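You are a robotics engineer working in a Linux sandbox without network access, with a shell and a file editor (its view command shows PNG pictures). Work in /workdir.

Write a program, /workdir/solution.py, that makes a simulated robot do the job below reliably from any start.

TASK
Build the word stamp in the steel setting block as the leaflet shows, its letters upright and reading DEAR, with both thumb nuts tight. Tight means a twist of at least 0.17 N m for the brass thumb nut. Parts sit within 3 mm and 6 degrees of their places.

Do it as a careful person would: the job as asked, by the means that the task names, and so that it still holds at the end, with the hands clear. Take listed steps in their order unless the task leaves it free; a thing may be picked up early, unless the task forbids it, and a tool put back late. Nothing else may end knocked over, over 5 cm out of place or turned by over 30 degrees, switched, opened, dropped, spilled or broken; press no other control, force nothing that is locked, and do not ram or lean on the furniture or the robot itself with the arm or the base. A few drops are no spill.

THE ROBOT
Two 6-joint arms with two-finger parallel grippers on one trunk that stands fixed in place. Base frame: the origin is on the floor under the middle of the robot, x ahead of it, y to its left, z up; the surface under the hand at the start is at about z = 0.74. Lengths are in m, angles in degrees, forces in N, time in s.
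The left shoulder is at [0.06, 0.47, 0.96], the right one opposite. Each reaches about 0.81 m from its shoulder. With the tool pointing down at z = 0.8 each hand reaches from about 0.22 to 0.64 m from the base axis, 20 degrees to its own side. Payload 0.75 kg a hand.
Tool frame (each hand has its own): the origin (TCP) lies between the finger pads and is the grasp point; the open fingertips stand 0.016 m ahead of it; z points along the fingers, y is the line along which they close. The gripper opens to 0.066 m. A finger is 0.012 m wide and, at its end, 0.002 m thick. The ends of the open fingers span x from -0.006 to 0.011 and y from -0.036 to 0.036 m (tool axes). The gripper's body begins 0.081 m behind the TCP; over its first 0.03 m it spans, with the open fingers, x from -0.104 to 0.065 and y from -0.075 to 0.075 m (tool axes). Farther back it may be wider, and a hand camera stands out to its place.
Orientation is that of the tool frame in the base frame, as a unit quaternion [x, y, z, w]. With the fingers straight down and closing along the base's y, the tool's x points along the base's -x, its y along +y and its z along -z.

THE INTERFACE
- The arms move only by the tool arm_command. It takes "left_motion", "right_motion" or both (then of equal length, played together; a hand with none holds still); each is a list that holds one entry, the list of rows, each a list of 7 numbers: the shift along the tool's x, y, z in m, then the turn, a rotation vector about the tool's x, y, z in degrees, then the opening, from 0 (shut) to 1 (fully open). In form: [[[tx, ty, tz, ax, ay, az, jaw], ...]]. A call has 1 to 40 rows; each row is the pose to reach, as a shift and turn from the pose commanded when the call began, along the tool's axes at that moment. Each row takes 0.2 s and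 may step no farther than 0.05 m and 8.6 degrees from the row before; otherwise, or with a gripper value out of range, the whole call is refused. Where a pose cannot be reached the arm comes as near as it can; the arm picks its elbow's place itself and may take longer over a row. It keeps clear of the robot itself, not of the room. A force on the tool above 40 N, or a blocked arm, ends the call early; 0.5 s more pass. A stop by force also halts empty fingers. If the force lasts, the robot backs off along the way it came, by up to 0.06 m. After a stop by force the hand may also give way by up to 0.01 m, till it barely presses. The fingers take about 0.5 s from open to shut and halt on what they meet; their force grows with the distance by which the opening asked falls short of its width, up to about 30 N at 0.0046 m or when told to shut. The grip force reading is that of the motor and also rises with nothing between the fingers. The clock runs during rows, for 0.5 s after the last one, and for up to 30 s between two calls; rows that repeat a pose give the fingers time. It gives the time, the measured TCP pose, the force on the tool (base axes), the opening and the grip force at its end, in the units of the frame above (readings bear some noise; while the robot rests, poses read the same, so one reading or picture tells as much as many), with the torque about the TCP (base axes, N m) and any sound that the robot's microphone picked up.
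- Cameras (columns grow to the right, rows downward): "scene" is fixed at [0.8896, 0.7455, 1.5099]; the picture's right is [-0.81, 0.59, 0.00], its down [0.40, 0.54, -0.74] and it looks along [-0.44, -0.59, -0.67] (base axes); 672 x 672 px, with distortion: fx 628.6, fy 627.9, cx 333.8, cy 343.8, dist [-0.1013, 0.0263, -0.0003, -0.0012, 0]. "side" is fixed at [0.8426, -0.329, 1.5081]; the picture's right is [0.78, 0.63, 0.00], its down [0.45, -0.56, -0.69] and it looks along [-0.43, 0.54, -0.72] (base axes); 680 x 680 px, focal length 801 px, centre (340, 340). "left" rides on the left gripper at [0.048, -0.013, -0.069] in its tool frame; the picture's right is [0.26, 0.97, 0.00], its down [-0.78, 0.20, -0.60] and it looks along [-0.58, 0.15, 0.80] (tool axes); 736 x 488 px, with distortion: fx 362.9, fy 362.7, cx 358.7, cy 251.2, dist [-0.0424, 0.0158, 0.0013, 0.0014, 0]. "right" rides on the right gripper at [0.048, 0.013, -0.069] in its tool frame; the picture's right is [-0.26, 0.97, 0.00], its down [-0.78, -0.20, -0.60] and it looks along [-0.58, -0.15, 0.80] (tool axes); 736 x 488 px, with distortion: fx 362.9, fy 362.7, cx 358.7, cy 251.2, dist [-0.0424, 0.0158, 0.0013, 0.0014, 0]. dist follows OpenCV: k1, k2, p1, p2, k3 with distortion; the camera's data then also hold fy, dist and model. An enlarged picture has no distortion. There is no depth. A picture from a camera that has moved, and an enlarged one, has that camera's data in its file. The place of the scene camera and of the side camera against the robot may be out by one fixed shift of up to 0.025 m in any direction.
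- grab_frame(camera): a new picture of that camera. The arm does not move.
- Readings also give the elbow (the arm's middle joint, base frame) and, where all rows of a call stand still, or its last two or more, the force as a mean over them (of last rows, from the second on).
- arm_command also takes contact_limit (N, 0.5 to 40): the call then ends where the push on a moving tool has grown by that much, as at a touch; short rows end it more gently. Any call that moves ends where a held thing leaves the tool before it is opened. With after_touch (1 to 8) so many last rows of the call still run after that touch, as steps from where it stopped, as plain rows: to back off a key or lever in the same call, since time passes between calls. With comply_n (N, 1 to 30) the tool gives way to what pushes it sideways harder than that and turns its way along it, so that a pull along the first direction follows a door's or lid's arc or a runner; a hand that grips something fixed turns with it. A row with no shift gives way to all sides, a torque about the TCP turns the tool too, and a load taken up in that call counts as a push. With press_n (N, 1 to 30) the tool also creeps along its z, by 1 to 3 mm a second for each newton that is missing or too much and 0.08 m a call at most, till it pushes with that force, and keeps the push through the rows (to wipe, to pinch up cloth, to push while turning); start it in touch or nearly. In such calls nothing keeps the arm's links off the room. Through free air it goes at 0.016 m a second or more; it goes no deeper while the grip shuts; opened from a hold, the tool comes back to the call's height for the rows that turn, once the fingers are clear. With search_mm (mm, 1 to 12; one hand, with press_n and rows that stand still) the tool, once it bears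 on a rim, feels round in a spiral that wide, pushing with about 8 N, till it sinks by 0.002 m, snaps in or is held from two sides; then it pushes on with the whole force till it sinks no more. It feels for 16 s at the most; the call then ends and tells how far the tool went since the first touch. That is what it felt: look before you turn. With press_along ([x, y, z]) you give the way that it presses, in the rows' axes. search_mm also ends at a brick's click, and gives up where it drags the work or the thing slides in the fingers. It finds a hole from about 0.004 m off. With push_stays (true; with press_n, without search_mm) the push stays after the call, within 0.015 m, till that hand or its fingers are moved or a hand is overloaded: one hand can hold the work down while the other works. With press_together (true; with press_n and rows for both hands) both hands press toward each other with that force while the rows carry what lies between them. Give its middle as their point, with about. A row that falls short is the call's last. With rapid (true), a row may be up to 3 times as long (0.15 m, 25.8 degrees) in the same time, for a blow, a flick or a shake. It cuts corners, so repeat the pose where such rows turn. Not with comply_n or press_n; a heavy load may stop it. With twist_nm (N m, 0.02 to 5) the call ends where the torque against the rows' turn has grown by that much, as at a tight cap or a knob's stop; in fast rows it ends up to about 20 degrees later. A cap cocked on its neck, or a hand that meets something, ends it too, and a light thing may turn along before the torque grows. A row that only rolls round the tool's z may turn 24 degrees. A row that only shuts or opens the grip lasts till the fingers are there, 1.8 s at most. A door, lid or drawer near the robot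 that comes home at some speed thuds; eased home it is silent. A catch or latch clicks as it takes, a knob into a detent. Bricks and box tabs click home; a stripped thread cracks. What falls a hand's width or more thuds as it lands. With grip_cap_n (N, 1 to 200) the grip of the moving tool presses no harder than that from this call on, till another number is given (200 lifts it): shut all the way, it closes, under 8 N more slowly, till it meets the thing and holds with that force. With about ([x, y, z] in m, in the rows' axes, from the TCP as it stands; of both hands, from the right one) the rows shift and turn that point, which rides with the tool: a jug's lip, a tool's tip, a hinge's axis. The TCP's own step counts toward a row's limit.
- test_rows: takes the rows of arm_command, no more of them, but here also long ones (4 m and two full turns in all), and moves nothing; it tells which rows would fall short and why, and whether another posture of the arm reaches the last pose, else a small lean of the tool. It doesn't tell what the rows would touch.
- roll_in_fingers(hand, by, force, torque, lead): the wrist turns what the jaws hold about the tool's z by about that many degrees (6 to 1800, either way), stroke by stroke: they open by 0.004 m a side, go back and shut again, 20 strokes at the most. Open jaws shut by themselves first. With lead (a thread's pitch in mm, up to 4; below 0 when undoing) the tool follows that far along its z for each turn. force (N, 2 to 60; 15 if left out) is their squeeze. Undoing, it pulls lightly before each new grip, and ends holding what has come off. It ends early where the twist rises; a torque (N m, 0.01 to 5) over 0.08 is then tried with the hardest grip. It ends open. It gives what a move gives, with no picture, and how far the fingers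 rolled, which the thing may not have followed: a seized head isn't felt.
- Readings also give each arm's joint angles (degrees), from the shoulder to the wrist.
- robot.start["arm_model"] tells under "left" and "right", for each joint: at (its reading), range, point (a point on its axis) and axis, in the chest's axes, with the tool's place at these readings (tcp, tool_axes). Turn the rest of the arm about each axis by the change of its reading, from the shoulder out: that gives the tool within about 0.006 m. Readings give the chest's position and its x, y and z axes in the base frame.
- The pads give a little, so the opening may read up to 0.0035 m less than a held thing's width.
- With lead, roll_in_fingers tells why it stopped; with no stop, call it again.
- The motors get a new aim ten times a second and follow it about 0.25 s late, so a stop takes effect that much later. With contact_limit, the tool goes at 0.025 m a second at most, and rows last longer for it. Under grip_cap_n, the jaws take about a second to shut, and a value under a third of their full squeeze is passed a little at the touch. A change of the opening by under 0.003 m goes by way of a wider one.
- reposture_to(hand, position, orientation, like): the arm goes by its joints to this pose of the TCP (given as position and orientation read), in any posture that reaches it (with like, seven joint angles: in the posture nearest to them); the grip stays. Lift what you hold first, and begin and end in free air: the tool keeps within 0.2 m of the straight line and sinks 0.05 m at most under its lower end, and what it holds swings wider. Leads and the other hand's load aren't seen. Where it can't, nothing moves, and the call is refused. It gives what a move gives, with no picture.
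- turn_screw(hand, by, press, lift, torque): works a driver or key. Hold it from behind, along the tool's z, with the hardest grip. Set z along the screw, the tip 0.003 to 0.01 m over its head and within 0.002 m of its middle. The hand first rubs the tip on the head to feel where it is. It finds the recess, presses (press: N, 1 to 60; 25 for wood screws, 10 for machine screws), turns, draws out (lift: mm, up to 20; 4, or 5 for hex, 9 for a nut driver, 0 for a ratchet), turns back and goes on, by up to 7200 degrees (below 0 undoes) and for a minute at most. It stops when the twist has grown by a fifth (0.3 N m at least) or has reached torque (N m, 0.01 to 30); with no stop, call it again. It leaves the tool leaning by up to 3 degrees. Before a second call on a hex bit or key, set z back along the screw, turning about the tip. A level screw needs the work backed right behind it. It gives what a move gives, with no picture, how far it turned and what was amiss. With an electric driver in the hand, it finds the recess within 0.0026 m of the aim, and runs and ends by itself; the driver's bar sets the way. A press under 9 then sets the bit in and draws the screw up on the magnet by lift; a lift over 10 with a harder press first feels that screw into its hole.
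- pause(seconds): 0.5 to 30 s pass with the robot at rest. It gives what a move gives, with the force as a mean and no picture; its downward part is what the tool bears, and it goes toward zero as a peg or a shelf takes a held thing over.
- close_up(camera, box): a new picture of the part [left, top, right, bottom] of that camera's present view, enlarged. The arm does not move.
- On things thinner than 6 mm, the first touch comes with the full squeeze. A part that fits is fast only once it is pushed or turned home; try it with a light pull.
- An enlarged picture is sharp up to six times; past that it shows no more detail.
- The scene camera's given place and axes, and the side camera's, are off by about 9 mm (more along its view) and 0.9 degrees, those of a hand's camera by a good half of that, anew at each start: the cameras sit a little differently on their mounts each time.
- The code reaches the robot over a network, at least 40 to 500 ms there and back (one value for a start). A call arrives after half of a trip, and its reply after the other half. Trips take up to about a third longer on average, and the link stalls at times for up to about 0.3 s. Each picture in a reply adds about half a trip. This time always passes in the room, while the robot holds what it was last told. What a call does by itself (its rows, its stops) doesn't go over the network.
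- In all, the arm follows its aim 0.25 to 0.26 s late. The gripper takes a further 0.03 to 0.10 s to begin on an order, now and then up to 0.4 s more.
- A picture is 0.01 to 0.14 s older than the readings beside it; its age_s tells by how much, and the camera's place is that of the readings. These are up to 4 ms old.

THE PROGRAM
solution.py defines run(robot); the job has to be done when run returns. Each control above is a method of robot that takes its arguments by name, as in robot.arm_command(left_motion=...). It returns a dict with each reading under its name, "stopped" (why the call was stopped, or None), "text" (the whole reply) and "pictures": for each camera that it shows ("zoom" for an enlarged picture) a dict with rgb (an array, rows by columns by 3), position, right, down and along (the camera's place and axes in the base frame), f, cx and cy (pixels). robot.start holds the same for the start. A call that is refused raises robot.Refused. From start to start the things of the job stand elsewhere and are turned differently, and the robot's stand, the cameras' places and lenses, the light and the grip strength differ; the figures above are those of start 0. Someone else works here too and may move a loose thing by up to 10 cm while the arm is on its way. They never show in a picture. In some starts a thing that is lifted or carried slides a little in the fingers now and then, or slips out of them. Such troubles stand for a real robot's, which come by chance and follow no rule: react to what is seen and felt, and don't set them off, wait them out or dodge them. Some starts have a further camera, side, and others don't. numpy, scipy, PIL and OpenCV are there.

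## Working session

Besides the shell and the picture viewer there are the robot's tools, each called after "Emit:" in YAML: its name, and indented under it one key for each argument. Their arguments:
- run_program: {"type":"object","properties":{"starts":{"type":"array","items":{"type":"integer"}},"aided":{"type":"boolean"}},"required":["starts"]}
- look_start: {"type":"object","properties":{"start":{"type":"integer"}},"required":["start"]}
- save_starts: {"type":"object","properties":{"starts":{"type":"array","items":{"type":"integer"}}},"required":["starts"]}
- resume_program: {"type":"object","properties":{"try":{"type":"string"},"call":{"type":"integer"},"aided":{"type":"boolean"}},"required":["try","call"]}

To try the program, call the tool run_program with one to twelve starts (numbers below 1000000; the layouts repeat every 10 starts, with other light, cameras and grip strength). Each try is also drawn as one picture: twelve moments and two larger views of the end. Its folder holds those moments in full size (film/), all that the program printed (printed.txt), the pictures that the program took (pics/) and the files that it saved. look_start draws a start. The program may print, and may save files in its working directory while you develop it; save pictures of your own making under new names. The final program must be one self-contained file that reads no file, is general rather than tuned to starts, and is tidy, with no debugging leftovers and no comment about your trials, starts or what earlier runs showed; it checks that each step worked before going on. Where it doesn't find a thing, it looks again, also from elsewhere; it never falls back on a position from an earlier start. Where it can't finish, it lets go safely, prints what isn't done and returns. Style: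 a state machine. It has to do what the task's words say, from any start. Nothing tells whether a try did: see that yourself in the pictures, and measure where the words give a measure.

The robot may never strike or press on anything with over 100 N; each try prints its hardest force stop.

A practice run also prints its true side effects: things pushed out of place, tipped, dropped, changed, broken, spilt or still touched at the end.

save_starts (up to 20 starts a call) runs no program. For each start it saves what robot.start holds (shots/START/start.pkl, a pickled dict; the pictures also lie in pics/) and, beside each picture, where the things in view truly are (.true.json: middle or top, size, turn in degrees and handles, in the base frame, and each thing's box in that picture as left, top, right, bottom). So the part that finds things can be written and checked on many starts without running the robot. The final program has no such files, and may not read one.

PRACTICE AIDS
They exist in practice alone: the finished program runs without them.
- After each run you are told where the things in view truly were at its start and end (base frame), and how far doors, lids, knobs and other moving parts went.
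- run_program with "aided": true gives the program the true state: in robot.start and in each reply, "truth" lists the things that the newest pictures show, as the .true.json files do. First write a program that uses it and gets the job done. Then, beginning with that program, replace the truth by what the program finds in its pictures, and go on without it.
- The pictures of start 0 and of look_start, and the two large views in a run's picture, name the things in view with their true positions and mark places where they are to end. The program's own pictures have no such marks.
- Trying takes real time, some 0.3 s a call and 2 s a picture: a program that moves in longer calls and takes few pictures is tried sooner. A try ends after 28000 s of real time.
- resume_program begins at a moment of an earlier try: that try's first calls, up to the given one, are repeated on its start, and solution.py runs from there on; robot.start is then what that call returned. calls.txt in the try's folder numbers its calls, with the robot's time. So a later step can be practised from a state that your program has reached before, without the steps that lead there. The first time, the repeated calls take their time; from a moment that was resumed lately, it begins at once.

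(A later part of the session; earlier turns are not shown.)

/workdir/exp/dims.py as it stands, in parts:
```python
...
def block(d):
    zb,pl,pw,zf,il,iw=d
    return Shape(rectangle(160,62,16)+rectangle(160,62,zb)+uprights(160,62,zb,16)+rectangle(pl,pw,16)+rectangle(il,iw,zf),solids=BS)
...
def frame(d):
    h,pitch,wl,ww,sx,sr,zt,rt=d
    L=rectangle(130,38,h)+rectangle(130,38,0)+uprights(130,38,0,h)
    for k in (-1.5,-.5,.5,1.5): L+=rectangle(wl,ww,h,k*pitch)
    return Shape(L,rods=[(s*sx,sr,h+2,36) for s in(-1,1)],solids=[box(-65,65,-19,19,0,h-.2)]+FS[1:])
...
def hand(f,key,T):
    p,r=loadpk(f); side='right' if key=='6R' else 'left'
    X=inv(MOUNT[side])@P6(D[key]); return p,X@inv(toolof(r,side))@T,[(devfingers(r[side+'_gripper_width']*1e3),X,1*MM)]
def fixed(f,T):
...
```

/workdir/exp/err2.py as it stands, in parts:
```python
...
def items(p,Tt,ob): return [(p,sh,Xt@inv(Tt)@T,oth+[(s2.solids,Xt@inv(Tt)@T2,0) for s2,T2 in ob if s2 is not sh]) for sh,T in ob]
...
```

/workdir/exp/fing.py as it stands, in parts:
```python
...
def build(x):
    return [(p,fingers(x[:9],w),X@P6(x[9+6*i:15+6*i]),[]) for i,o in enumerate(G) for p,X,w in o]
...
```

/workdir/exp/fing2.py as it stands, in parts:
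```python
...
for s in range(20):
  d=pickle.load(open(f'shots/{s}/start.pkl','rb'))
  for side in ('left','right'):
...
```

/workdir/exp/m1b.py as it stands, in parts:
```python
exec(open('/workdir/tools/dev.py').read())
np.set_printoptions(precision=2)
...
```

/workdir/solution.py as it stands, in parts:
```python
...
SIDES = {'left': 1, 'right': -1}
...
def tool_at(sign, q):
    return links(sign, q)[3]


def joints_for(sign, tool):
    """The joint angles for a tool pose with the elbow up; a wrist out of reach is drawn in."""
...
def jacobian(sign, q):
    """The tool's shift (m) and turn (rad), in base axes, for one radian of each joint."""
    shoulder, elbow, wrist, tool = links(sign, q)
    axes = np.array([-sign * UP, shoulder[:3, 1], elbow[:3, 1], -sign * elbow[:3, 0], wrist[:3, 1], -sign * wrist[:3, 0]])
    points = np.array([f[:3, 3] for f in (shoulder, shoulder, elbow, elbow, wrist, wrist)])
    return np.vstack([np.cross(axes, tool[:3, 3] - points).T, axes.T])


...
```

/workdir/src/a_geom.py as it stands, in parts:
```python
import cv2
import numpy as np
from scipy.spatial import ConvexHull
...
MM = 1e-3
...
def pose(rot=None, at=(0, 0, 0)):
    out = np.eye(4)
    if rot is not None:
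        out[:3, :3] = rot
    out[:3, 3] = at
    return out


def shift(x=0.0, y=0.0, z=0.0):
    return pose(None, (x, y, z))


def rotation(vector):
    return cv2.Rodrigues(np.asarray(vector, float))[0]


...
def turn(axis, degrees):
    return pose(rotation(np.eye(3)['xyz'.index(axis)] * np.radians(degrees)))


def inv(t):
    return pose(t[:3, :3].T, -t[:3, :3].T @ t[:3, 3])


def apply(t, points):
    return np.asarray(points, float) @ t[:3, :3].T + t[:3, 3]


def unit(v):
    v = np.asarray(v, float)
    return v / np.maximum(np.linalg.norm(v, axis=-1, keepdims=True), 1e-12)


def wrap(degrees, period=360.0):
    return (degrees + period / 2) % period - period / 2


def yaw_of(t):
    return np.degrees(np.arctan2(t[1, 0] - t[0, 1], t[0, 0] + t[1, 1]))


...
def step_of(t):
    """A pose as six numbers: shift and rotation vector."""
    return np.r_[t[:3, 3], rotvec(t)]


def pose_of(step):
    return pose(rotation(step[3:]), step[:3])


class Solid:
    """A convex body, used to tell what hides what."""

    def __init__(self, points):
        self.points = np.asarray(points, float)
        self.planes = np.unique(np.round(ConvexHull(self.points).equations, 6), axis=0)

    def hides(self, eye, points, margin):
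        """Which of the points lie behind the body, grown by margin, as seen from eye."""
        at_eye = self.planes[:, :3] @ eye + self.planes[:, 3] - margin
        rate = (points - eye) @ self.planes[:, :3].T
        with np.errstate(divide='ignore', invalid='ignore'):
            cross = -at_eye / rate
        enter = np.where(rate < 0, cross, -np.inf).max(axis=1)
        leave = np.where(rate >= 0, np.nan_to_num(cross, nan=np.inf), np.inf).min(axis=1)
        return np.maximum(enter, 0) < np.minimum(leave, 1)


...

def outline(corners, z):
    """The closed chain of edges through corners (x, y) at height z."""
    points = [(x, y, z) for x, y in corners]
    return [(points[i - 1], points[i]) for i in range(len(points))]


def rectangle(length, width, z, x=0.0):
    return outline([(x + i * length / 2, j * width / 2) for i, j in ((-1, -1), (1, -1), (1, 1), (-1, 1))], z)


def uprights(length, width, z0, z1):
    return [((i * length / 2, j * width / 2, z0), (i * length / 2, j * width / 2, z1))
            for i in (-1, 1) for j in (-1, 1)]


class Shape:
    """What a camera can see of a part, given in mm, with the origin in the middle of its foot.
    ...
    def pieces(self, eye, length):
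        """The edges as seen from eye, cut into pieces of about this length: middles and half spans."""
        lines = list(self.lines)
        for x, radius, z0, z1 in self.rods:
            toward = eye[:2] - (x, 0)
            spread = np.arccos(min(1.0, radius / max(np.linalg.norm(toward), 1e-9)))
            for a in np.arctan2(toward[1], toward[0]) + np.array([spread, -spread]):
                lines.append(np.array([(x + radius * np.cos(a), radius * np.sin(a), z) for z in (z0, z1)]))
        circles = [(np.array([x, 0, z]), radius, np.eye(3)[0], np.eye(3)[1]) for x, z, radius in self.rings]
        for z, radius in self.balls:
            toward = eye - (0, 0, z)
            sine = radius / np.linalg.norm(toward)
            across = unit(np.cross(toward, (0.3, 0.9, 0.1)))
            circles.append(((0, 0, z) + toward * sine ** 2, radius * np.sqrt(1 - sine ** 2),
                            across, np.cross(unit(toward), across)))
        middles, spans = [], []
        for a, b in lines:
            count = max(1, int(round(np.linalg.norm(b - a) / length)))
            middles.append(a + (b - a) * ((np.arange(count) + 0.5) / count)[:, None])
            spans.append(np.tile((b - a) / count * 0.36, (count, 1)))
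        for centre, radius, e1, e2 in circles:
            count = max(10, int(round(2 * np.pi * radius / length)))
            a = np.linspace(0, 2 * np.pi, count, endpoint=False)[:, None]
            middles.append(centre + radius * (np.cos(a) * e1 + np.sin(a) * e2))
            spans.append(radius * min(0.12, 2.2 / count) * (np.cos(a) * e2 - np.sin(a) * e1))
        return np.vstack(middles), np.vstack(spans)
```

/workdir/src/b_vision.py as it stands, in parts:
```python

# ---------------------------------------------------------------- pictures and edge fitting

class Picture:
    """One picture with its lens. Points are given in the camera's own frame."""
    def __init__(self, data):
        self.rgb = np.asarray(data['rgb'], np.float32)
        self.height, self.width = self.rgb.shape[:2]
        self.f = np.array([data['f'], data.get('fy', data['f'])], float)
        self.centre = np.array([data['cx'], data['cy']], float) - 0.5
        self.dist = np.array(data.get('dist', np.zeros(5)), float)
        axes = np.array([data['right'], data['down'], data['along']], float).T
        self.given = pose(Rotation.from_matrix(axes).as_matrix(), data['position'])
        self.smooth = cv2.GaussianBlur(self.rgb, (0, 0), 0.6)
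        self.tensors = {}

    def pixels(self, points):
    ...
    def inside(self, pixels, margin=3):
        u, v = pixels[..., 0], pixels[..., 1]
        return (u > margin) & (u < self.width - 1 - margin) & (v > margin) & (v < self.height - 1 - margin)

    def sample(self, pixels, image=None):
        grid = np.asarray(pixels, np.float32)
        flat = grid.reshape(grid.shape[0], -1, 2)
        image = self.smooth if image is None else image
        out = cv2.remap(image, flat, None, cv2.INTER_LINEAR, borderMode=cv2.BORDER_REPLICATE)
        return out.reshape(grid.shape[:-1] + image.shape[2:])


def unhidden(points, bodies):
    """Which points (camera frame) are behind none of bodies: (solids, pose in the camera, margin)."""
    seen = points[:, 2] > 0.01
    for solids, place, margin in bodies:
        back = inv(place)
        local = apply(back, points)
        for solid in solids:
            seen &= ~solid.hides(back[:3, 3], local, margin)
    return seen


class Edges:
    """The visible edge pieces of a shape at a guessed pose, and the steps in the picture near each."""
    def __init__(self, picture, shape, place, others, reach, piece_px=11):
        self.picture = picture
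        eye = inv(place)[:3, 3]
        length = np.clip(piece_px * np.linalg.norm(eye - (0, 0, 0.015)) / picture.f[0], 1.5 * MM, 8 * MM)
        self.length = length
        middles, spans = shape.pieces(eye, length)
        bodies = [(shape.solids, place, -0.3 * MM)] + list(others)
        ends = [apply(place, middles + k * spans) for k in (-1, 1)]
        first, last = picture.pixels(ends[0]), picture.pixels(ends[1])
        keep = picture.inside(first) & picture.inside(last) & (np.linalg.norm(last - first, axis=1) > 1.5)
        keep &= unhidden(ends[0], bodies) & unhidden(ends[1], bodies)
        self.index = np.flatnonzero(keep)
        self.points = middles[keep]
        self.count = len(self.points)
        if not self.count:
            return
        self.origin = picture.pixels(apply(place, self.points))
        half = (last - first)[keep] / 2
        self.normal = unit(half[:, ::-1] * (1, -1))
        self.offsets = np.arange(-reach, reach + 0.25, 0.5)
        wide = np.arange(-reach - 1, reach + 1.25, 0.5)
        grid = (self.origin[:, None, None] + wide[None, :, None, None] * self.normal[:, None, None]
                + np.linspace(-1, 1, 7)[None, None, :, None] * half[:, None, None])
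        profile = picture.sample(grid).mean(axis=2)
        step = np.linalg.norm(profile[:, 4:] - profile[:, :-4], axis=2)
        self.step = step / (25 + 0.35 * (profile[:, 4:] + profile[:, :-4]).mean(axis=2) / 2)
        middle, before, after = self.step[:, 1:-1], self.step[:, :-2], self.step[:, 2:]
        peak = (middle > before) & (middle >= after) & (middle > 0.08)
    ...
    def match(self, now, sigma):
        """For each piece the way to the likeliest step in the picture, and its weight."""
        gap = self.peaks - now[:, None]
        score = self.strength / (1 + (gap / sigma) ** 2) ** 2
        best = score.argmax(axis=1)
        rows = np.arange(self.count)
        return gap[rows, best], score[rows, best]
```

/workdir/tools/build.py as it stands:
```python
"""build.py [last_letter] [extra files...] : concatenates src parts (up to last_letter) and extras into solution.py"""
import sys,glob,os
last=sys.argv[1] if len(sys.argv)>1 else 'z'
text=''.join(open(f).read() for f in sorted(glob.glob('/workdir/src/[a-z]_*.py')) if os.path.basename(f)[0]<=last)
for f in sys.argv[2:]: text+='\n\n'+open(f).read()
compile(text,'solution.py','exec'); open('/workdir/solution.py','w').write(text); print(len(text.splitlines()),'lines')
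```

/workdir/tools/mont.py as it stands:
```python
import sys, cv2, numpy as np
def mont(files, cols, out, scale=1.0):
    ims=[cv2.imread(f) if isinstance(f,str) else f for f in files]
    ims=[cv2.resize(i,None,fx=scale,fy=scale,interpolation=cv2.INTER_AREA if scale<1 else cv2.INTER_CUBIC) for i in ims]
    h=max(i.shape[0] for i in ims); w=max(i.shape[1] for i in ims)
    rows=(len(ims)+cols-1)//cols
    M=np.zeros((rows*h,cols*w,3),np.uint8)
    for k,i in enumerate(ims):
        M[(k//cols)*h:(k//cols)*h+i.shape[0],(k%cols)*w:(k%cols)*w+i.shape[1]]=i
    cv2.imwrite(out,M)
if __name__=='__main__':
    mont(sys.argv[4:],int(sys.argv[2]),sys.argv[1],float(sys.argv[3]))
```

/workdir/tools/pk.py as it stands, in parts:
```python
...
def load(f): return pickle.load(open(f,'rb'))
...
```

View /workdir/view/a.png

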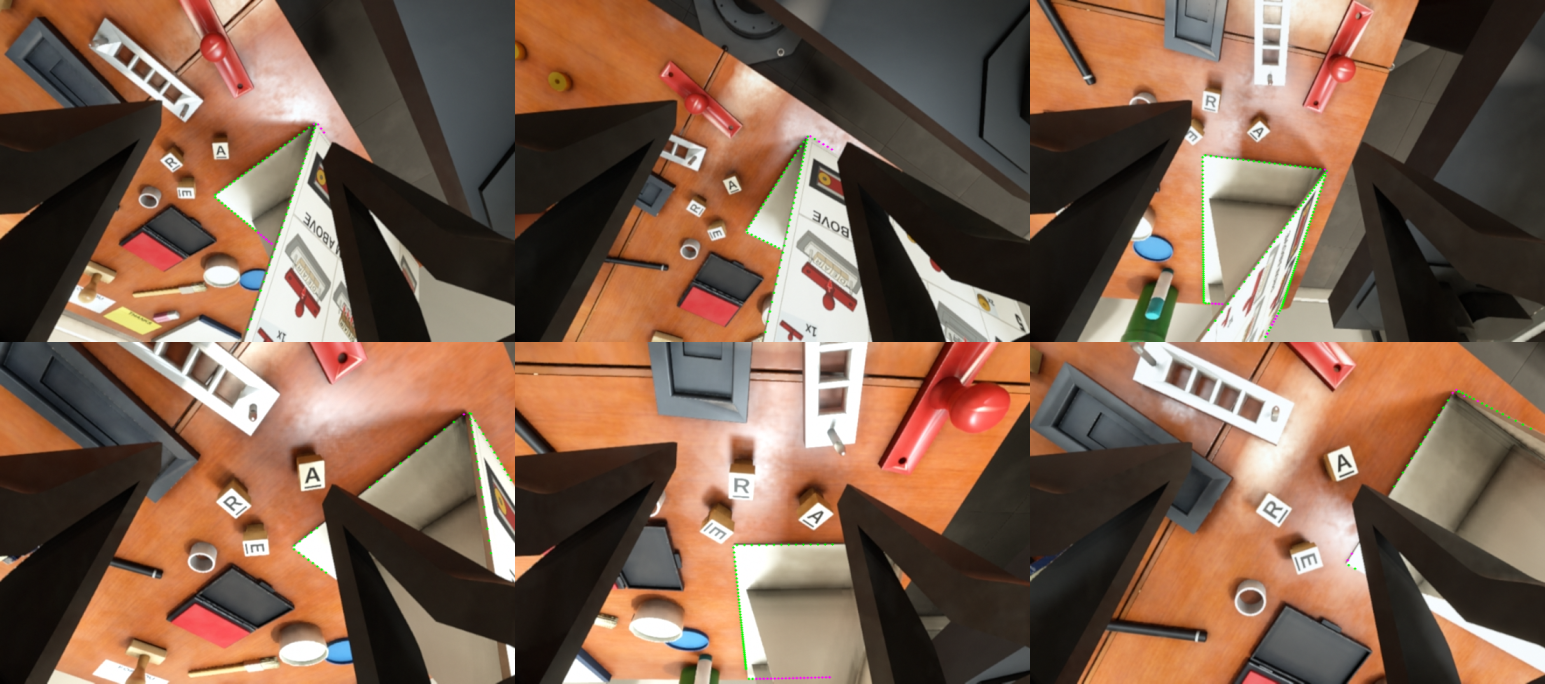

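```bash
cd /workdir
python - <<'E'
import re
p='/workdir/src/a_geom.py'; s=open(p).read()
i=s.index('class Solid:'); 
s=s[:i]+'''def adjoint(t):
    """Carries a small shift and turn from the frame t into the frame that t is given in."""
    rot = t[:3, :3]
    return np.block([[rot, np.cross(t[:3, 3], rot.T).T], [np.zeros((3, 3)), rot]])


def spread(mm, degrees):
    """The covariance of a pose from its standard errors along and about the three axes."""
    return np.diag(np.r_[np.ones(3) * mm * MM, np.ones(3) * np.radians(degrees)] ** 2)


class Solid:
    """A convex body."""

    BEVELS = unit([d for d in itertools.product((-2, -1, 0, 1, 2), repeat=3) if 2 in np.abs(d)])

    def __init__(self, points):
        self.points = np.asarray(points, float)
        self.planes = np.unique(np.round(ConvexHull(self.points).equations, 6), axis=0)
        self.fence = np.vstack([self.planes, np.c_[self.BEVELS, -(self.points @ self.BEVELS.T).max(axis=0)]])

    def distance(self, points):
        return (points @ self.fence[:, :3].T + self.fence[:, 3]).max(axis=-1)

    def hides(self, eye, points, margin):
        """Which of the points lie behind the body, grown by margin, as seen from eye."""
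        at_eye = self.planes[:, :3] @ eye + self.planes[:, 3] - margin
        rate = (points - eye) @ self.planes[:, :3].T
        with np.errstate(divide='ignore', invalid='ignore'):
            cross = -at_eye / rate
        enter = np.where(rate < 0, cross, -np.inf).max(axis=1)
        leave = np.where(rate >= 0, np.nan_to_num(cross, nan=np.inf), np.inf).min(axis=1)
        return np.maximum(enter, 0) < np.minimum(leave, 1)


def hull(points):
    return Solid(np.array(points, float) * MM)


def box(x0, x1, y0, y1, z0, z1):
    return hull(list(itertools.product((x0, x1), (y0, y1), (z0, z1))))


def drum(x, *rings):
    """An upright round body at x through rings (z, radius)."""
    around = np.linspace(0, 2 * np.pi, 12, endpoint=False)
    return hull([(x + r * np.cos(a), r * np.sin(a), z) for z, r in rings for a in around])


'''+s[s.index('def outline('):]
s=s.replace('import cv2\n','import copy\nimport itertools\n\nimport cv2\n',1)
s=s.replace("spread = np.arccos(min","opening = np.arccos(min").replace("np.array([spread, -spread])","np.array([opening, -opening])")
open(p,'w').write(s)
p='/workdir/src/b_vision.py'; s=open(p).read()
s=s.replace("        self.tensors = {}\n","")
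s=s.replace('''def unhidden(points''','''def directions(image, blur):
    """For each pixel the direction of its edge as a doubled angle, of length 1 on a clear edge."""
    soft = cv2.GaussianBlur(image, (0, 0), max(0.6, blur / 2))
    gain = max(1.0, blur / 1.5) / 4 / (25 + 0.35 * soft.mean(axis=2, keepdims=True))
    gx, gy = cv2.Sobel(soft, -1, 1, 0) * gain, cv2.Sobel(soft, -1, 0, 1) * gain
    xx, yy, xy = ((a * b).sum(axis=2) for a, b in ((gx, gx), (gy, gy), (gx, gy)))
    return cv2.GaussianBlur(np.dstack([xx - yy, 2 * xy]) / (xx + yy + 0.04)[..., None], (0, 0), blur)


def doubled(along):
    """The doubled angle of the normal to edges that run along these directions."""
    t = unit(along)
    return np.c_[t[:, 1] ** 2 - t[:, 0] ** 2, -2 * t[:, 0] * t[:, 1]]


def unhidden(points''')
s=s.replace("        self.length = length\n","        self.length = length\n")
s=s.replace('''        bodies = [(shape.solids, place, -0.3 * MM)] + list(others)
''','''        facing = unhidden(apply(place, middles), [(shape.solids, place, -0.3 * MM)])
        self.possible = facing.sum()
''').replace('''keep &= unhidden(ends[0], bodies) & unhidden(ends[1], bodies)''','''keep &= facing & unhidden(ends[0], others) & unhidden(ends[1], others)''')
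s=s.replace('''        half = (last - first)[keep] / 2
        self.normal = unit(half[:, ::-1] * (1, -1))
''','''        self.half = half = (last - first)[keep] / 2
        self.normal = unit(half[:, ::-1] * (1, -1))
''')
s+='''

def hunt(picture, shape, place, cov, others):
    """The pose near place whose edges lie best on the picture's, from a cloud of tries that shrinks."""
    edges = Edges(picture, shape, place, others, 2, piece_px=9)
    if edges.count < 8:
        return place
    pick = np.linspace(0, edges.count - 1, min(edges.count, 140)).astype(int)
    points, normals, origin = edges.points[pick], doubled(edges.half[pick]), edges.origin[pick]
    root = np.linalg.cholesky(cov)

    def project(tries):
        steps = tries @ root.T
        moved = points + steps[:, None, :3] + np.cross(steps[:, None, 3:], points)
        return picture.pixels(apply(place, moved))

    random = np.random.default_rng(0)
    tries = np.vstack([np.zeros(6), random.standard_normal((3000, 6)) * 1.3])
    scatter = np.sqrt(((project(tries[:100]) - origin) ** 2).sum(axis=2).mean())
    width = 1.3
    while scatter > 2.5:
        field = directions(picture.rgb, min(max(1.0, scatter / 6), 6.0))
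        pixels = project(tries)
        score = ((picture.sample(pixels, field) * normals).sum(axis=2) * picture.inside(pixels)).mean(axis=1)
        best = tries[np.argsort(0.002 * (tries ** 2).sum(axis=1) - score)[:30]]
        scatter, width = scatter / 2.2, width / 2.2
        tries = np.vstack([best, np.repeat(best, 50, axis=0) + random.standard_normal((1500, 6)) * width])
    return place @ pose_of(root @ tries[0])


class Sight:
    """The pose of a shape in a picture, fitted to its edges from start under a prior (place, cov).

    score is the share of its visible edges that were found, share how much of it is in view. The
    picture alone asks for the move d from self.place that makes d'.info.d / 2 - pull.d smallest.
    """

    def __init__(self, picture, shape, place, cov, start, others):
        self.place, self.score, self.share, self.count = start, 0.0, 0.0, 0
        firmness = np.linalg.inv(cov)
        for reach, sigma in ((9, 3.5), (6, 2.0), (4, 1.0), (3, 0.8)):
            edges = Edges(picture, shape, self.place, others, reach)
            if edges.count < 8:
                return
            rates, now = edges.rates(self.place)
            off, move = step_of(inv(place) @ self.place), np.zeros(6)
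            for _ in range(5):
                gap, weight = edges.match(now + rates @ move, sigma)
                self.info = rates.T @ (rates * weight[:, None]) * 3
                ask = rates.T @ (weight * gap) * 3 - firmness @ (off + move)
                move += np.linalg.solve(self.info + firmness, ask)
            self.place = self.place @ pose_of(move)
        self.pull = firmness @ (off + move)
        self.score = np.mean((np.abs(gap) < 1.2) & (weight > 0.1))
        self.count, self.share = edges.count, edges.count / edges.possible


def scan(picture, look, table, bounds, others, keep):
    """Likely poses (camera frame) of a part that stands on the plane table, within bounds of it.

    The picture is laid flat at the height of the part's face, and the face's edges are tried there.
    """
    middles, spans = look.shape.pieces(np.array([0.0, 0.0, 1.0]), look.grain * MM)
    flat = (np.abs(middles[:, 2] - look.face * MM) < 1e-6) & (spans[:, 2] == 0)
    grain = look.grain * MM
    middles, spans = middles[flat, :2] / grain, spans[flat, :2]
    half = int(np.linalg.norm(middles, axis=1).max()) + 2
    xs, ys = (np.arange(low - half * grain, high + half * grain, grain) for low, high in bounds)
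    grid = apply(table, np.dstack([*np.meshgrid(xs, ys), np.full((len(ys), len(xs)), look.face * MM)]))
    pixels = picture.pixels(grid)
    seen = picture.inside(pixels) & (grid[..., 2] > 0.4 * np.linalg.norm(grid, axis=2))
    sparse = grid[::4, ::4]
    free = unhidden(sparse.reshape(-1, 3), others).reshape(sparse.shape[:2]).astype(np.uint8)
    seen &= cv2.resize(cv2.erode(free, None), None, fx=4, fy=4)[:len(ys), :len(xs)] > 0
    if not seen.any():
        return []
    rows, columns = np.nonzero(seen)
    top, left = max(rows.min() - 2 * half, 0), max(columns.min() - 2 * half, 0)
    crop = np.s_[top:rows.max() + 2 * half + 1, left:columns.max() + 2 * half + 1]
    shrink = grain * picture.f[0] / np.median(np.linalg.norm(grid[seen], axis=1))
    source = cv2.GaussianBlur(picture.rgb, (0, 0), max(0.3, 0.4 * shrink))
    field = directions(picture.sample(pixels[crop], source), 0.9)
    field = (np.dstack([field, np.full(field.shape[:2], -0.15)]) * seen[crop][..., None]).astype(np.float32)
    best = best_yaw = None
    for yaw in np.arange(0, look.period, look.yaw_step):
        rot = turn('z', yaw)[:2, :2]
        cells = np.rint(middles @ rot.T).astype(int) + half
        stencil = np.zeros((2 * half + 1, 2 * half + 1, 3), np.float32)
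        np.add.at(stencil, (cells[:, 1], cells[:, 0]), np.c_[doubled(spans @ rot.T), np.ones(len(cells))])
        response = cv2.matchTemplate(field, stencil, cv2.TM_CCORR) / len(cells)
        if best is None:
            best, best_yaw = response, np.zeros(response.shape)
        best_yaw[response > best] = yaw
        best = np.maximum(best, response)
    found = []
    while len(found) < keep and best.max() > look.faintest:
        row, column = np.unravel_index(best.argmax(), best.shape)
        found.append(table @ shift(xs[left + column + half], ys[top + row + half]) @ turn('z', best_yaw[row, column]))
        cv2.circle(best, (int(column), int(row)), int(0.012 / grain), 0, -1)
    return found
'''
open(p,'w').write(s)
E
cat > src/d_parts.py <<'E'


# ---------------------------------------------------------------- the parts (mm)

WORD = 'DEAR'
PITCH, STUD_X = 21.5, 54.0
POCKET_FLOOR, FRAME_TOP, STUD_TIP = 9.5, 13.8, 50.0
LETTER_NECK, LETTER_TOP, PLATE_TOP, NUT_TOP = 17.0, 31.0, 9.7, 14.0
FOOT_BAR = [(-6.7, -10.1), (6.7, -10.1), (6.7, -8.55), (-6.7, -8.55)]
GLYPHS = {
    'D': [[(-5.3, 7.8), (-5.3, -5.2), (0.8, -5.2), (2.6, -4.8), (4.2, -3.9), (5.9, -1.7), (6.4, 0.6), (6.2, 3.4),
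           (5.0, 5.7), (3.8, 6.8), (1.9, 7.5), (-0.6, 7.8)],
          [(-2.6, 5.8), (-0.1, 5.8), (2.3, 5.0), (3.4, 3.7), (3.8, 1.3), (3.4, -1.0), (1.5, -2.9), (-0.7, -3.2),
           (-2.6, -3.2)]],
    'E': [[(-4.9, 7.8), (-4.9, -5.2), (5.9, -5.2), (5.9, -3.2), (-2.2, -3.2), (-2.2, 0.4), (4.9, 0.4), (4.9, 2.4),
           (-2.2, 2.4), (-2.2, 5.8), (5.5, 5.8), (5.5, 7.8)]],
    'A': [[(-1.5, 7.7), (-6.3, -5.3), (-3.6, -5.3), (-2.4, -2.0), (2.6, -2.0), (3.8, -5.3), (6.5, -5.3), (1.7, 7.7)],
          [(0.1, 5.7), (2.0, 0.0), (-1.8, 0.0)]],
    'R': [[(-5.7, 7.7), (-5.7, -5.3), (-3.0, -5.3), (-3.0, -0.4), (0.3, -0.4), (3.4, -5.3), (6.3, -5.3), (2.9, 0.1),
           (4.9, 1.3), (5.7, 2.7), (5.7, 4.6), (5.0, 6.2), (4.0, 7.0), (2.0, 7.7)],
          [(-3.0, 5.6), (1.9, 5.5), (2.9, 4.5), (2.9, 2.9), (1.7, 1.8), (-3.0, 1.8)]],
}


class Look:
    """How to find one sort of part.

    face: the height of its top face; spots: points on that face; paint(colours, which): whether the
    colours at those spots that show suit it; period: the turn after which it looks the same; grain
    (mm) and yaw_step: how finely to scan; faintest: the least answer of a scan that is followed up.
    """

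    def __init__(self, shape, face, spots, paint, period, grain, yaw_step, faintest):
        self.shape, self.face, self.paint = shape, face, paint
        self.spots = np.array([(x, y, face) for x, y in spots]) * MM
        self.period, self.grain, self.yaw_step, self.faintest = period, grain, yaw_step, faintest
        self.corners = np.vstack([solid.points for solid in shape.solids])
        self.size = np.ptp(self.corners[:, :2], axis=0).max()


def grey(colours, _):
    return np.median(np.ptp(colours, axis=1) / (colours.max(axis=1) + 25)) < 0.3


def red(colours, _):
    r, g, b = colours.T + 5
    return np.mean((r > 1.3 * g) & (g - b < 0.15 * (r - b))) > 0.6


def brass(colours, _):
    r, g, b = colours.T + 5
    return np.mean((g - b > 0.55 * (r - b)) & (g < 1.12 * r) & (b < 0.8 * g)) > 0.6


def block_look():
    lines = (rectangle(160, 62, 16) + rectangle(160, 62, 2.7) + uprights(160, 62, 2.7, 16)
             + rectangle(132, 40.8, 16) + rectangle(86, 22.5, POCKET_FLOOR))
    solids = [box(-80, 80, 20, 31, 2.7, 16), box(-80, 80, -31, -20, 2.7, 16), box(65.6, 80, -31, 31, 2.7, 16),
              box(-80, -65.6, -31, 31, 2.7, 16), box(-80, 80, -31, 31, 2.7, 9)]
    spots = itertools.product(range(-70, 71, 14), (-26, 26))
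    return Look(Shape(lines, solids=solids), 16, spots, grey, 180, 2.5, 3, 0.1)


def frame_look():
    lines = rectangle(130, 38, FRAME_TOP) + rectangle(130, 38, 0) + uprights(130, 38, 0, FRAME_TOP)
    for slot in range(4):
        lines += rectangle(18.3, 20, FRAME_TOP, (slot - 1.5) * PITCH)
    studs = (-STUD_X, STUD_X)
    solids = [box(-65, 65, -19, 19, 0, FRAME_TOP)] + [drum(x, (0, 3), (45, 3), (STUD_TIP, 1.2)) for x in studs]
    shape = Shape(lines, rods=[(x, 3, 16, 44) for x in studs], solids=solids)
    return Look(shape, FRAME_TOP, itertools.product(range(-60, 61, 12), (-15, 15)), grey, 180, 1.8, 3, 0.1)


def letter_look(letter):
    lines = (rectangle(19.6, 24, LETTER_TOP) + rectangle(20, 24, LETTER_NECK) + uprights(20, 24, LETTER_NECK, 30)
             + rectangle(16, 17.8, 2.3) + uprights(16, 17.8, 2.3, LETTER_NECK))
    strokes = GLYPHS[letter] + [FOOT_BAR]
    for stroke in strokes:
        lines += outline(stroke, LETTER_TOP)
    spots = list(itertools.product(np.arange(-8, 8.1, 1), np.arange(-10.3, 10, 1)))
    inked = np.array([sum(cv2.pointPolygonTest(np.float32(s), p, False) > 0 for s in strokes) % 2 for p in spots])

    def printed(colours, which):
        light = colours.mean(axis=1)
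        return light.std() > 8 and inked[which].std() > 0 and np.corrcoef(light, inked[which])[0, 1] < -0.72

    solids = [box(-10, 10, -12, 12, LETTER_NECK, LETTER_TOP), box(-8, 8, -8.9, 8.9, 0, LETTER_NECK)]
    return Look(Shape(lines, solids=solids), LETTER_TOP, spots, printed, 360, 0.8, 10, 0.12)


def handle_look():
    lines = rectangle(130, 28, PLATE_TOP) + rectangle(130, 28, 0) + uprights(130, 28, 0, PLATE_TOP)
    knob = drum(0, *[(43.8 + 13.2 * np.sin(a), 13.2 * np.cos(a)) for a in np.radians([-70, -35, 0, 35, 70])])
    shape = Shape(lines, rings=[(x, PLATE_TOP, 3.3) for x in (-STUD_X, STUD_X)], balls=[(43.8, 13.2)],
                  solids=[box(-65, 65, -14, 14, 0, PLATE_TOP), drum(0, (0, 10), (35, 8)), knob])
    return Look(shape, PLATE_TOP, itertools.product(range(-60, 61, 12), (-10, 10)), red, 180, 1.8, 3, 0.1)


def nut_look():
    shape = Shape(rings=[(0, NUT_TOP, 11.95), (0, NUT_TOP, 3.35), (0, 4, 12.4)], rods=[(0, 12.5, 5, 13)],
                  solids=[drum(0, (4, 12.5), (NUT_TOP, 12.2))])
    spots = [(r * np.cos(a), r * np.sin(a)) for r in (6, 9.5) for a in np.radians(np.arange(0, 360, 30))]
    return Look(shape, NUT_TOP, spots, brass, 1, 0.8, 1, 0.12)


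def leaflet_look():
    ends = (-211, 211)
    lines = rectangle(422, 194, 4) + [((x, -97, 4), (x, 54.6, 265)) for x in ends]
    board = hull([(x, y + back, z) for x in ends for y, z in ((-97, 4), (54.6, 265)) for back in (0, 2)])
    spots = itertools.product(range(-200, 201, 25), (-40, 0, 40, 85))
    return Look(Shape(lines, solids=[board, box(-211, 211, -97, 97, 0, 4)]), 4, spots, grey, 360, 4, 3, 0.03)


LEAFLET_BULK = hull([(x, y, z) for x in (-211, 211) for y, z in ((-99, 0), (97, 0), (97, 4), (55, 266))])


def fingers_shape(opening):
    """The two fingers in the tool frame at this opening (m)."""
    lines, solids = [], []
    for sign in (-1, 1):
        def at(x, y, z):
            return x, sign * (opening / MM / 2 - 0.15 + y), z

        front, outer, back = at(9, 0, 16), at(9, 1.7, 16), at(-0.9, 0, 16)
        lines += [(front, outer), (front, back), (outer, at(17.5, 18.1, -24)), (back, at(-14.5, 3.7, -24))]
        waist = [at(x, y, -34) for x in (19.6, -18) for y in (4.6, 22.3)]
        root = [at(x, y, z) for x in (29, -27) for y in (6, 27) for z in (-47, -62)]
        solids += [hull([front, outer, back, at(-0.9, 1.7, 16)] + waist), hull(waist + root)]
    return Shape(lines, solids=solids)


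class Part:
    def __init__(self, name, look):
        self.name, self.look = name, look

    def __repr__(self):
        return self.name
E
cat > src/e_belief.py <<'E'


# ---------------------------------------------------------------- what is known

TABLE_Z = 0.74
TABLE = 'table'
JOINT_DOUBT = np.array([1.0, 0.6, 0.6, 3.5, 0.6, 4.5])
WANDER = spread(0.6, 0.15)
ON_TABLE = spread((40, 40, 0.1), (0.1, 0.1, 20))


class Belief:
    """A Kalman filter over the arms' joint offsets, the hand cameras' mounts and the parts' poses.

    Each arm also has a small pose error, its wander, that fades as the arm moves on. A part rests on
    the table, on another part or in a hand (named by its side), and its pose is kept relative to that.
    """

    def __init__(self, parts):
        keys = [(side, what) for side in SIDES for what in ('joints', 'mount', 'wander')] + [TABLE] + list(parts)
        self.slot = {key: slice(6 * i, 6 * i + 6) for i, key in enumerate(keys)}
        self.x = np.zeros(6 * len(keys))
        self.cov = np.zeros((len(self.x), len(self.x)))
        self.support, self.base, self.joints = {}, {}, {}
        self.reset(TABLE, spread((0, 0, 2), 0))
        for side in SIDES:
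            self.reset((side, 'joints'), np.diag(np.radians(JOINT_DOUBT) ** 2))
            self.reset((side, 'mount'), spread(5, 0.45))
            self.reset((side, 'wander'), WANDER)

    def copy(self):
        twin = copy.copy(self)
        for name in ('x', 'cov', 'support', 'base', 'joints'):
            setattr(twin, name, getattr(self, name).copy())
        return twin

    def reset(self, key, cov):
        slot = self.slot[key]
        self.x[slot] = self.cov[slot] = self.cov[:, slot] = 0
        self.cov[slot, slot] = cov

    def loosen(self, key, cov):
        self.cov[self.slot[key], self.slot[key]] += cov

    def seat(self, part, support, place, cov):
        """From now on the part rests on support, at place in its frame."""
        self.support[part], self.base[part] = support, place
        self.reset(part, cov)

    def forget(self, part):
        self.support.pop(part, None)

    def knows(self, part):
        return part == TABLE or part in SIDES or (part in self.support and self.knows(self.support[part]))

    def arm_at(self, side, q):
        """Takes note of an arm's joint readings."""
        if side in self.joints:
            way = step_of(inv(tool_at(SIDES[side], self.joints[side])) @ tool_at(SIDES[side], q))
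            kept = np.exp(-(np.linalg.norm(way[:3]) + 0.1 * np.linalg.norm(way[3:])) / 0.15)
            slot = self.slot[side, 'wander']
            self.x[slot] *= kept
            self.cov[slot] *= kept
            self.cov[:, slot] *= kept
            self.cov[slot, slot] += WANDER * (1 - kept ** 2)
        self.joints[side] = q

    def tool(self, side, q):
        """Where the tool truly is at joint readings q."""
        tool = tool_at(SIDES[side], q + np.degrees(self.x[self.slot[side, 'joints']]))
        wander = self.x[self.slot[side, 'wander']]
        return pose(rotation(wander[3:]) @ tool[:3, :3], tool[:3, 3] + wander[:3])

    def readings_for(self, side, tool):
        """The joint readings at which the tool truly has this pose."""
        wander = self.x[self.slot[side, 'wander']]
        plain = pose(rotation(-wander[3:]) @ tool[:3, :3], tool[:3, 3] - wander[:3])
        return joints_for(SIDES[side], plain) - np.degrees(self.x[self.slot[side, 'joints']])

    def locate(self, key):
        """The pose in the base frame of a hand, a camera, the table or a part, and its rates by the state."""
        if key in SIDES:
            place = self.tool(key, self.joints[key])
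            rates, carry = np.zeros((6, len(self.x))), adjoint(shift(*place[:3, 3]))
            true_q = self.joints[key] + np.degrees(self.x[self.slot[key, 'joints']])
            rates[:, self.slot[key, 'joints']] = carry @ jacobian(SIDES[key], true_q)
            rates[:, self.slot[key, 'wander']] = carry
            return place, rates
        if key == TABLE:
            under, rates = shift(z=TABLE_Z), np.zeros((6, len(self.x)))
        else:
            under, rates = self.locate(self.support[key])
            under = under @ self.base[key]
        step = self.x[self.slot[key]]
        rates[:, self.slot[key]] = adjoint(under @ shift(*step[:3]))
        return under @ pose_of(step), rates

    def place(self, key):
        return self.locate(key)[0]

    def between(self, a, b):
        """The pose of b in the frame of a, and the rates of its small moves in its own frame."""
        (first, first_rates), (second, second_rates) = self.locate(a), self.locate(b)
        return inv(first) @ second, adjoint(inv(second)) @ (second_rates - first_rates)

    def expect(self, a, b):
        place, rates = self.between(a, b)
        return place, rates @ self.cov @ rates.T

    def learn(self, camera, key, sight, size):
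        """Takes in a sight of a thing of this size; tells how surprising it was (chi squared)."""
        eye = inv(sight.place)[:3, 3]
        floor = spread(0.1, np.degrees(0.2 * MM / size))
        floor[:3, :3] += np.outer(eye, eye) * (0.12 * MM / size) ** 2
        soften = np.linalg.inv(np.eye(6) + sight.info @ floor)
        info, pull = soften @ sight.info, soften @ sight.pull
        prior = self.x.copy()
        for _ in range(4):
            place, rates = self.between(camera, key)
            off = step_of(inv(sight.place) @ place) + rates @ (prior - self.x)
            cov = rates @ self.cov @ rates.T
            share = np.linalg.inv(np.eye(6) + info @ cov)
            ask = share @ (pull - info @ off)
            self.x = prior + self.cov @ rates.T @ ask
        gain = self.cov @ rates.T
        self.cov = self.cov - gain @ share @ info @ gain.T
        self.cov = (self.cov + self.cov.T) / 2
        return ask @ (cov + np.linalg.inv(info + np.eye(6))) @ ask
E
cat > src/f_eyes.py <<'E'


# ---------------------------------------------------------------- looking

class Eyes:
    """Reads the hand cameras' pictures into the belief."""

    def __init__(self, parts):
        self.parts = parts
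        self.belief = Belief(parts)
        self.picture = self.side = self.camera = self.fingers = None

    def show(self, side, picture, tool, opening):
        """Makes this picture, taken with the tool read at this pose, the one that is looked at."""
        self.picture, self.side, self.camera = picture, side, (side, 'mount')
        self.fingers = fingers_shape(opening)
        if self.camera not in self.belief.base:
            self.belief.support[self.camera], self.belief.base[self.camera] = side, inv(tool) @ picture.given
        self.belief.arm_at(side, joints_for(SIDES[side], picture.given @ inv(self.belief.base[self.camera])))

    def screens(self, belief, but=None):
        """What may hide edges in the picture: the fingers and the known parts."""
        back = inv(belief.place(self.camera))
        bodies = [(self.fingers.solids, back @ belief.place(self.side), 0.8 * MM)]
        return bodies + [(part.look.shape.solids, back @ belief.place(part), 0.5 * MM)
                         for part in self.parts if part is not but and belief.knows(part)]

    def gauge_fingers(self):
        """Finds the empty fingers in the picture, which tells how the camera sits on the hand."""
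        place, cov = self.belief.expect(self.camera, self.side)
        cov = cov + spread(0.3, 0.1)
        sight = Sight(self.picture, self.fingers, place, cov, hunt(self.picture, self.fingers, place, cov, []), [])
        if sight.score < 0.5:
            return False
        self.belief.learn(self.camera, self.side, sight, 0.05)
        return True

    def sight(self, belief, part, slack, pinned=False):
        """The part as seen near where the belief has it, give or take slack; None if it isn't there."""
        place, cov = belief.expect(self.camera, part)
        cov = cov + slack + spread(0.2, 0.2)
        cloud = cov
        if pinned:
            ray = unit(inv(place)[:3, 3])
            pin = np.diag([0, 0, 0, 0, 0, np.radians(part.look.yaw_step) ** -2])
            pin[:3, :3] = (np.eye(3) - np.outer(ray, ray)) / (1.2 * part.look.grain * MM) ** 2
            cloud = np.linalg.inv(np.linalg.inv(cov) + pin)
        shape, others = part.look.shape, self.screens(belief, part)
        sight = Sight(self.picture, shape, place, cov, hunt(self.picture, shape, place, cloud, others), others)
        sight.painted = sight.score > 0 and self.painted(part.look, sight.place, others)
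        self.last = sight
        return sight if sight.painted and sight.score > 0.5 and sight.share > 0.3 else None

    def painted(self, look, place, others):
        spots = apply(place, look.spots)
        pixels = self.picture.pixels(spots)
        which = self.picture.inside(pixels) & unhidden(spots, others + [(look.shape.solids, place, -0.3 * MM)])
        return which.mean() > 0.15 and look.paint(self.picture.sample(pixels[which][None])[0], which)

    def track(self, part, slack=spread(0, 0)):
        """Updates a part that should be about where it is believed to be; tells whether it was seen."""
        sight = self.sight(self.belief, part, slack)
        if sight:
            self.take(part, sight, slack)
        return bool(sight)

    def take(self, part, sight, slack):
        trial = self.belief.copy()
        if trial.learn(self.camera, part, sight, part.look.size) < 20:
            self.belief = trial
        else:
            self.belief.loosen(part, slack)
            self.belief.learn(self.camera, part, sight, part.look.size)

    def find(self, part, bounds, tries=3):
        """Seeks a part on the table within bounds (x and y ranges); tells whether it was seen."""
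        camera, table = self.belief.place(self.camera), self.belief.place(TABLE)
        fingers = self.screens(self.belief)[:1]
        best = None
        for guess in scan(self.picture, part.look, inv(camera) @ table, bounds, fingers, tries):
            trial = self.belief.copy()
            trial.seat(part, TABLE, inv(table) @ camera @ guess, ON_TABLE)
            if self.taken(trial, part):
                continue
            sight = self.sight(trial, part, spread(0, 0), pinned=True)
            if sight and (best is None or sight.score * sight.share ** 0.5 > best[0]):
                best = sight.score * sight.share ** 0.5, trial, sight
        if best is None:
            return False
        _, trial, sight = best
        self.last = sight
        if self.belief.support.get(part) == TABLE:
            sight = self.same_way(part, sight, trial)
            unmoved = self.belief.copy()
            if unmoved.learn(self.camera, part, sight, part.look.size) < 20:
                self.belief = unmoved
                return True
        trial.learn(self.camera, part, sight, part.look.size)
        self.belief = trial
        return True

    def taken(self, trial, part):
        """Whether another part is known to stand where the trial has this one."""
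        at = trial.place(part)[:3, 3]
        return any(other is not part and other.look is part.look and trial.knows(other)
                   and np.linalg.norm(trial.place(other)[:3, 3] - at) < 0.018 for other in self.parts)

    def same_way(self, part, sight, trial):
        """Of the turns at which a part looks the same, takes the one nearest to its believed turn."""
        turned = yaw_of(inv(sight.place) @ self.belief.between(self.camera, part)[0])
        flip = turn('z', turned - wrap(turned, part.look.period))
        trial.base[part] = trial.base[part] @ flip
        carry = adjoint(flip)
        sight.place, sight.info, sight.pull = sight.place @ flip, carry.T @ sight.info @ carry, carry.T @ sight.pull
        return sight


def make_parts():
    nut = nut_look()
    return ([Part('setting block', block_look()), Part('frame', frame_look()), Part('handle', handle_look())]
            + [Part('letter ' + letter, letter_look(letter)) for letter in WORD]
            + [Part('first nut', nut), Part('second nut', nut), Part('leaflet', leaflet_look())])
E
cat > tools/dev.py <<'E'
import sys,json,pickle,glob,time,os
sys.path.insert(0,'/workdir/tools')
from mont import mont
for f in sorted(glob.glob('/workdir/src/[a-z]_*.py')): exec(compile(open(f).read(),f,'exec'))
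np.set_printoptions(precision=2,suppress=True,linewidth=170)
def loadpic(base):
    d=json.load(open(base+'.json')); d['rgb']=cv2.imread(base+'.png')[:,:,::-1]; return Picture(d)
def loadpk(f):
    d=pickle.load(open(f,'rb')); return Picture(d['pic']),d['r']
def truepose(x,y,yaw,z=0.74): return shift(x,y,z)@turn('z',yaw)
def draw(pic,items,scale=1,others=(),img=None):
    im=cv2.resize(pic.rgb[:,:,::-1].astype(np.uint8),None,fx=scale,fy=scale,interpolation=cv2.INTER_CUBIC) if img is None else img
    im=np.ascontiguousarray(im)
    for shape,place in items:
        e=Edges(pic,shape,place,others,3,piece_px=7)
        if not e.count: continue
        g,w=e.match(np.zeros(e.count),1.0)
        for p,ww in zip(e.origin,w):
            cv2.circle(im,tuple(int(round(v*16)) for v in (p+.5)*scale-.5),16,(0,255,0) if ww>0.15 else (255,0,255),-1,cv2.LINE_AA,4)
    return im
def overlay(eyes,scale=1):
    B=eyes.belief; im=draw(eyes.picture,[(eyes.fingers,B.between(eyes.camera,eyes.side)[0])],scale)
    for p in eyes.parts:
        if B.knows(p): im=draw(eyes.picture,[(p.look.shape,B.between(eyes.camera,p)[0])],scale,eyes.screens(B,p),im)
    return im
def P6(v): return pose_of(np.r_[np.array(v[:3])*MM,np.radians(v[3:6])])
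def S6(T): return step_of(T)*[1e3,1e3,1e3,57.296,57.296,57.296]
def toolof(r,side): return pose(Rotation.from_quat(r[side+'_orientation']).as_matrix(),r[side+'_position'])
NAMES={'steel setting block':0,'letter frame':1,'red stamp handle':2,'letter block':3,'brass thumb nut':7,'stamp leaflet':9}
def layout(s):
    """true poses of the parts of a layout, in make_parts order"""
    best={}
    for st in (s%10,s%10+10):
        for f in sorted(glob.glob(f'/workdir/shots/{st}/pics/*.true.json')):
            T=json.load(open(f))['things']
            for n,i in NAMES.items():
                L=[truepose(*t['centre'][:2],t['yaw']) for t in T if t['name']==n]
                if len(L)>len(best.get(i,[])): best[i]=L
    return [t for i in sorted(best) for t in best[i]]
def errors(eyes,truth):
    out=[]
    for i,p in enumerate(eyes.parts):
        if not eyes.belief.knows(p): out.append('--'); continue
        T=eyes.belief.place(p); c=[truth[7],truth[8]] if i in(7,8) else [truth[i]]
        t=min(c,key=lambda t:np.linalg.norm((t-T)[:3,3])); d=(T-t)[:3,3]*1e3
        out.append('%.1f,%.1f,%.0f'%(d[0],d[1],wrap(yaw_of(T)-yaw_of(t),p.look.period)))
    return ' | '.join(out)
E
cat > exp/t_find.py <<'E'
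exec(open('/workdir/tools/dev.py').read())
parts=make_parts(); ims=[]
for s in map(int,sys.argv[1:]):
    d=pickle.load(open(f'shots/{s}/start.pkl','rb')); E=Eyes(parts); truth=layout(s); t0=time.time()
    for side in SIDES:
        E.show(side,Picture(d['pictures'][side]),toolof(d,side),d[side+'_gripper_width']); ok=E.gauge_fingers(); log=''
        for rep in range(2):
          for p in parts:
            if rep and E.belief.knows(p): continue
            if E.find(p,((.2,.6),(-.25,.42) if p.name!='leaflet' else (.2,.75))): log+=' %s %.2f/%.2f'%(p.name[-5:],E.last.score,E.last.share)
        print(s,side,ok,log); ims.append(overlay(E))
    print('   ',errors(E,truth),'%.1fs'%(time.time()-t0))
mont(ims,2,'view/a.png',1 if len(ims)<=6 else .7)
E
python exp/t_find.py 2 4 6
```

```text
2 left True  block 0.95/0.68 frame 0.85/0.98 ter D 0.92/0.89 ter E 0.88/0.89 ter A 0.85/0.77 ter R 0.98/0.81 t nut 0.65/0.63 aflet 0.61/0.57
2 right True  block 0.87/0.44 frame 0.94/1.00 ter D 1.00/0.74 ter A 0.91/0.96 ter R 0.85/0.70 t nut 0.89/0.64
    6.4,-7.8,1 | 5.2,-9.2,1 | -- | 9.6,-7.7,2 | 1.9,-8.6,3 | 2.4,-10.3,3 | 3.1,-8.2,2 | 12.1,-10.1,-0 | -- | 46.1,-8.5,-179 65.4s
4 left True  block 0.88/0.82 frame 0.84/1.00 ter D 0.84/0.79 ter E 0.93/0.95 ter R 0.95/0.77 t nut 0.67/0.64 aflet 0.66/0.69
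4 right True  frame 0.83/0.90 andle 0.80/0.79 ter D 0.79/0.72 ter E 0.80/1.00 ter R 0.72/0.85 t nut 1.00/0.63 d nut 0.94/0.64Traceback (most recent call last):
  File "/workdir/exp/t_find.py", line 12, in <module>
    print('   ',errors(E,truth),'%.1fs'%(time.time()-t0))
                ~~~~~~^^^^^^^^^
  File "<string>", line 44, in errors
IndexError: list index out of range
```

```bash
cd /workdir; sed -i "s/        T=eyes.belief.place(p); c=/        if i>=len(truth): out.append('(%.3f,%.3f,%.0f)'%(*eyes.belief.place(p)[:2,3],yaw_of(eyes.belief.place(p)))); continue\n        T=eyes.belief.place(p); c=/" tools/dev.py; python -m cProfile -s tottime exp/t_find.py 2 | head -30
```

```text
2 left True  block 0.95/0.68 frame 0.85/0.98 ter D 0.92/0.89 ter E 0.88/0.89 ter A 0.85/0.77 ter R 0.98/0.81 t nut 0.65/0.63 aflet 0.61/0.57
2 right True  block 0.87/0.44 frame 0.94/1.00 ter D 1.00/0.74 ter A 0.91/0.96 ter R 0.85/0.70 t nut 0.89/0.64
    6.4,-7.8,1 | 5.2,-9.2,1 | -- | 9.6,-7.7,2 | 1.9,-8.6,3 | 2.4,-10.3,3 | 3.1,-8.2,2 | 12.1,-10.1,-0 | -- | 46.1,-8.5,-179 53.9s
         2269654 function calls (2164375 primitive calls) in 55.279 seconds

   Ordered by: internal time

   ncalls  tottime  percall  cumtime  percall filename:lineno(function)
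     1014   32.816    0.032   32.816    0.032 {matchTemplate}
    34738    4.849    0.000    4.849    0.000 {method 'reduce' of 'numpy.ufunc' objects}
     2759    2.252    0.001    2.412    0.001 b_vision.py:18(pixels)
      105    1.695    0.016    7.334    0.070 b_vision.py:45(directions)
    13588    1.121    0.000    2.595    0.000 a_geom.py:103(hides)
       24    1.090    0.045   38.648    1.610 b_vision.py:181(scan)
      236    0.996    0.004    0.996    0.004 {GaussianBlur}
     8084    0.898    0.000    0.903    0.000 a_geom.py:43(apply)
     3371    0.580    0.000    0.846    0.000 numeric.py:1556(cross)
      420    0.573    0.001    3.139    0.007 b_vision.py:50(<genexpr>)
      153    0.458    0.003    0.463    0.003 _shape_base_impl.py:676(dstack)
      210    0.416    0.002    0.416    0.002 {Sobel}
      139    0.408    0.003    2.732    0.020 b_vision.py:135(project)
      477    0.361    0.001    0.361    0.001 {remap}
    13588    0.306    0.000    0.691    0.000 _type_check_impl.py:373(nan_to_num)
      811    0.259    0.000    0.259    0.000 b_vision.py:33(inside)
      350    0.234    0.001    0.526    0.002 a_geom.py:155(pieces)
      326    0.206    0.001    3.224    0.010 b_vision.py:74(__init__)
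       70    0.198    0.003   10.561    0.151 b_vision.py:126(hunt)
    10291    0.195    0.000    0.534    0.000 _linalg.py:2623(norm)
     1014    0.190    0.000    0.190    0.000 {method 'at' of 'numpy.ufunc' objects}
    11118    0.182    0.000    0.182    0.000 {Rodrigues}
```

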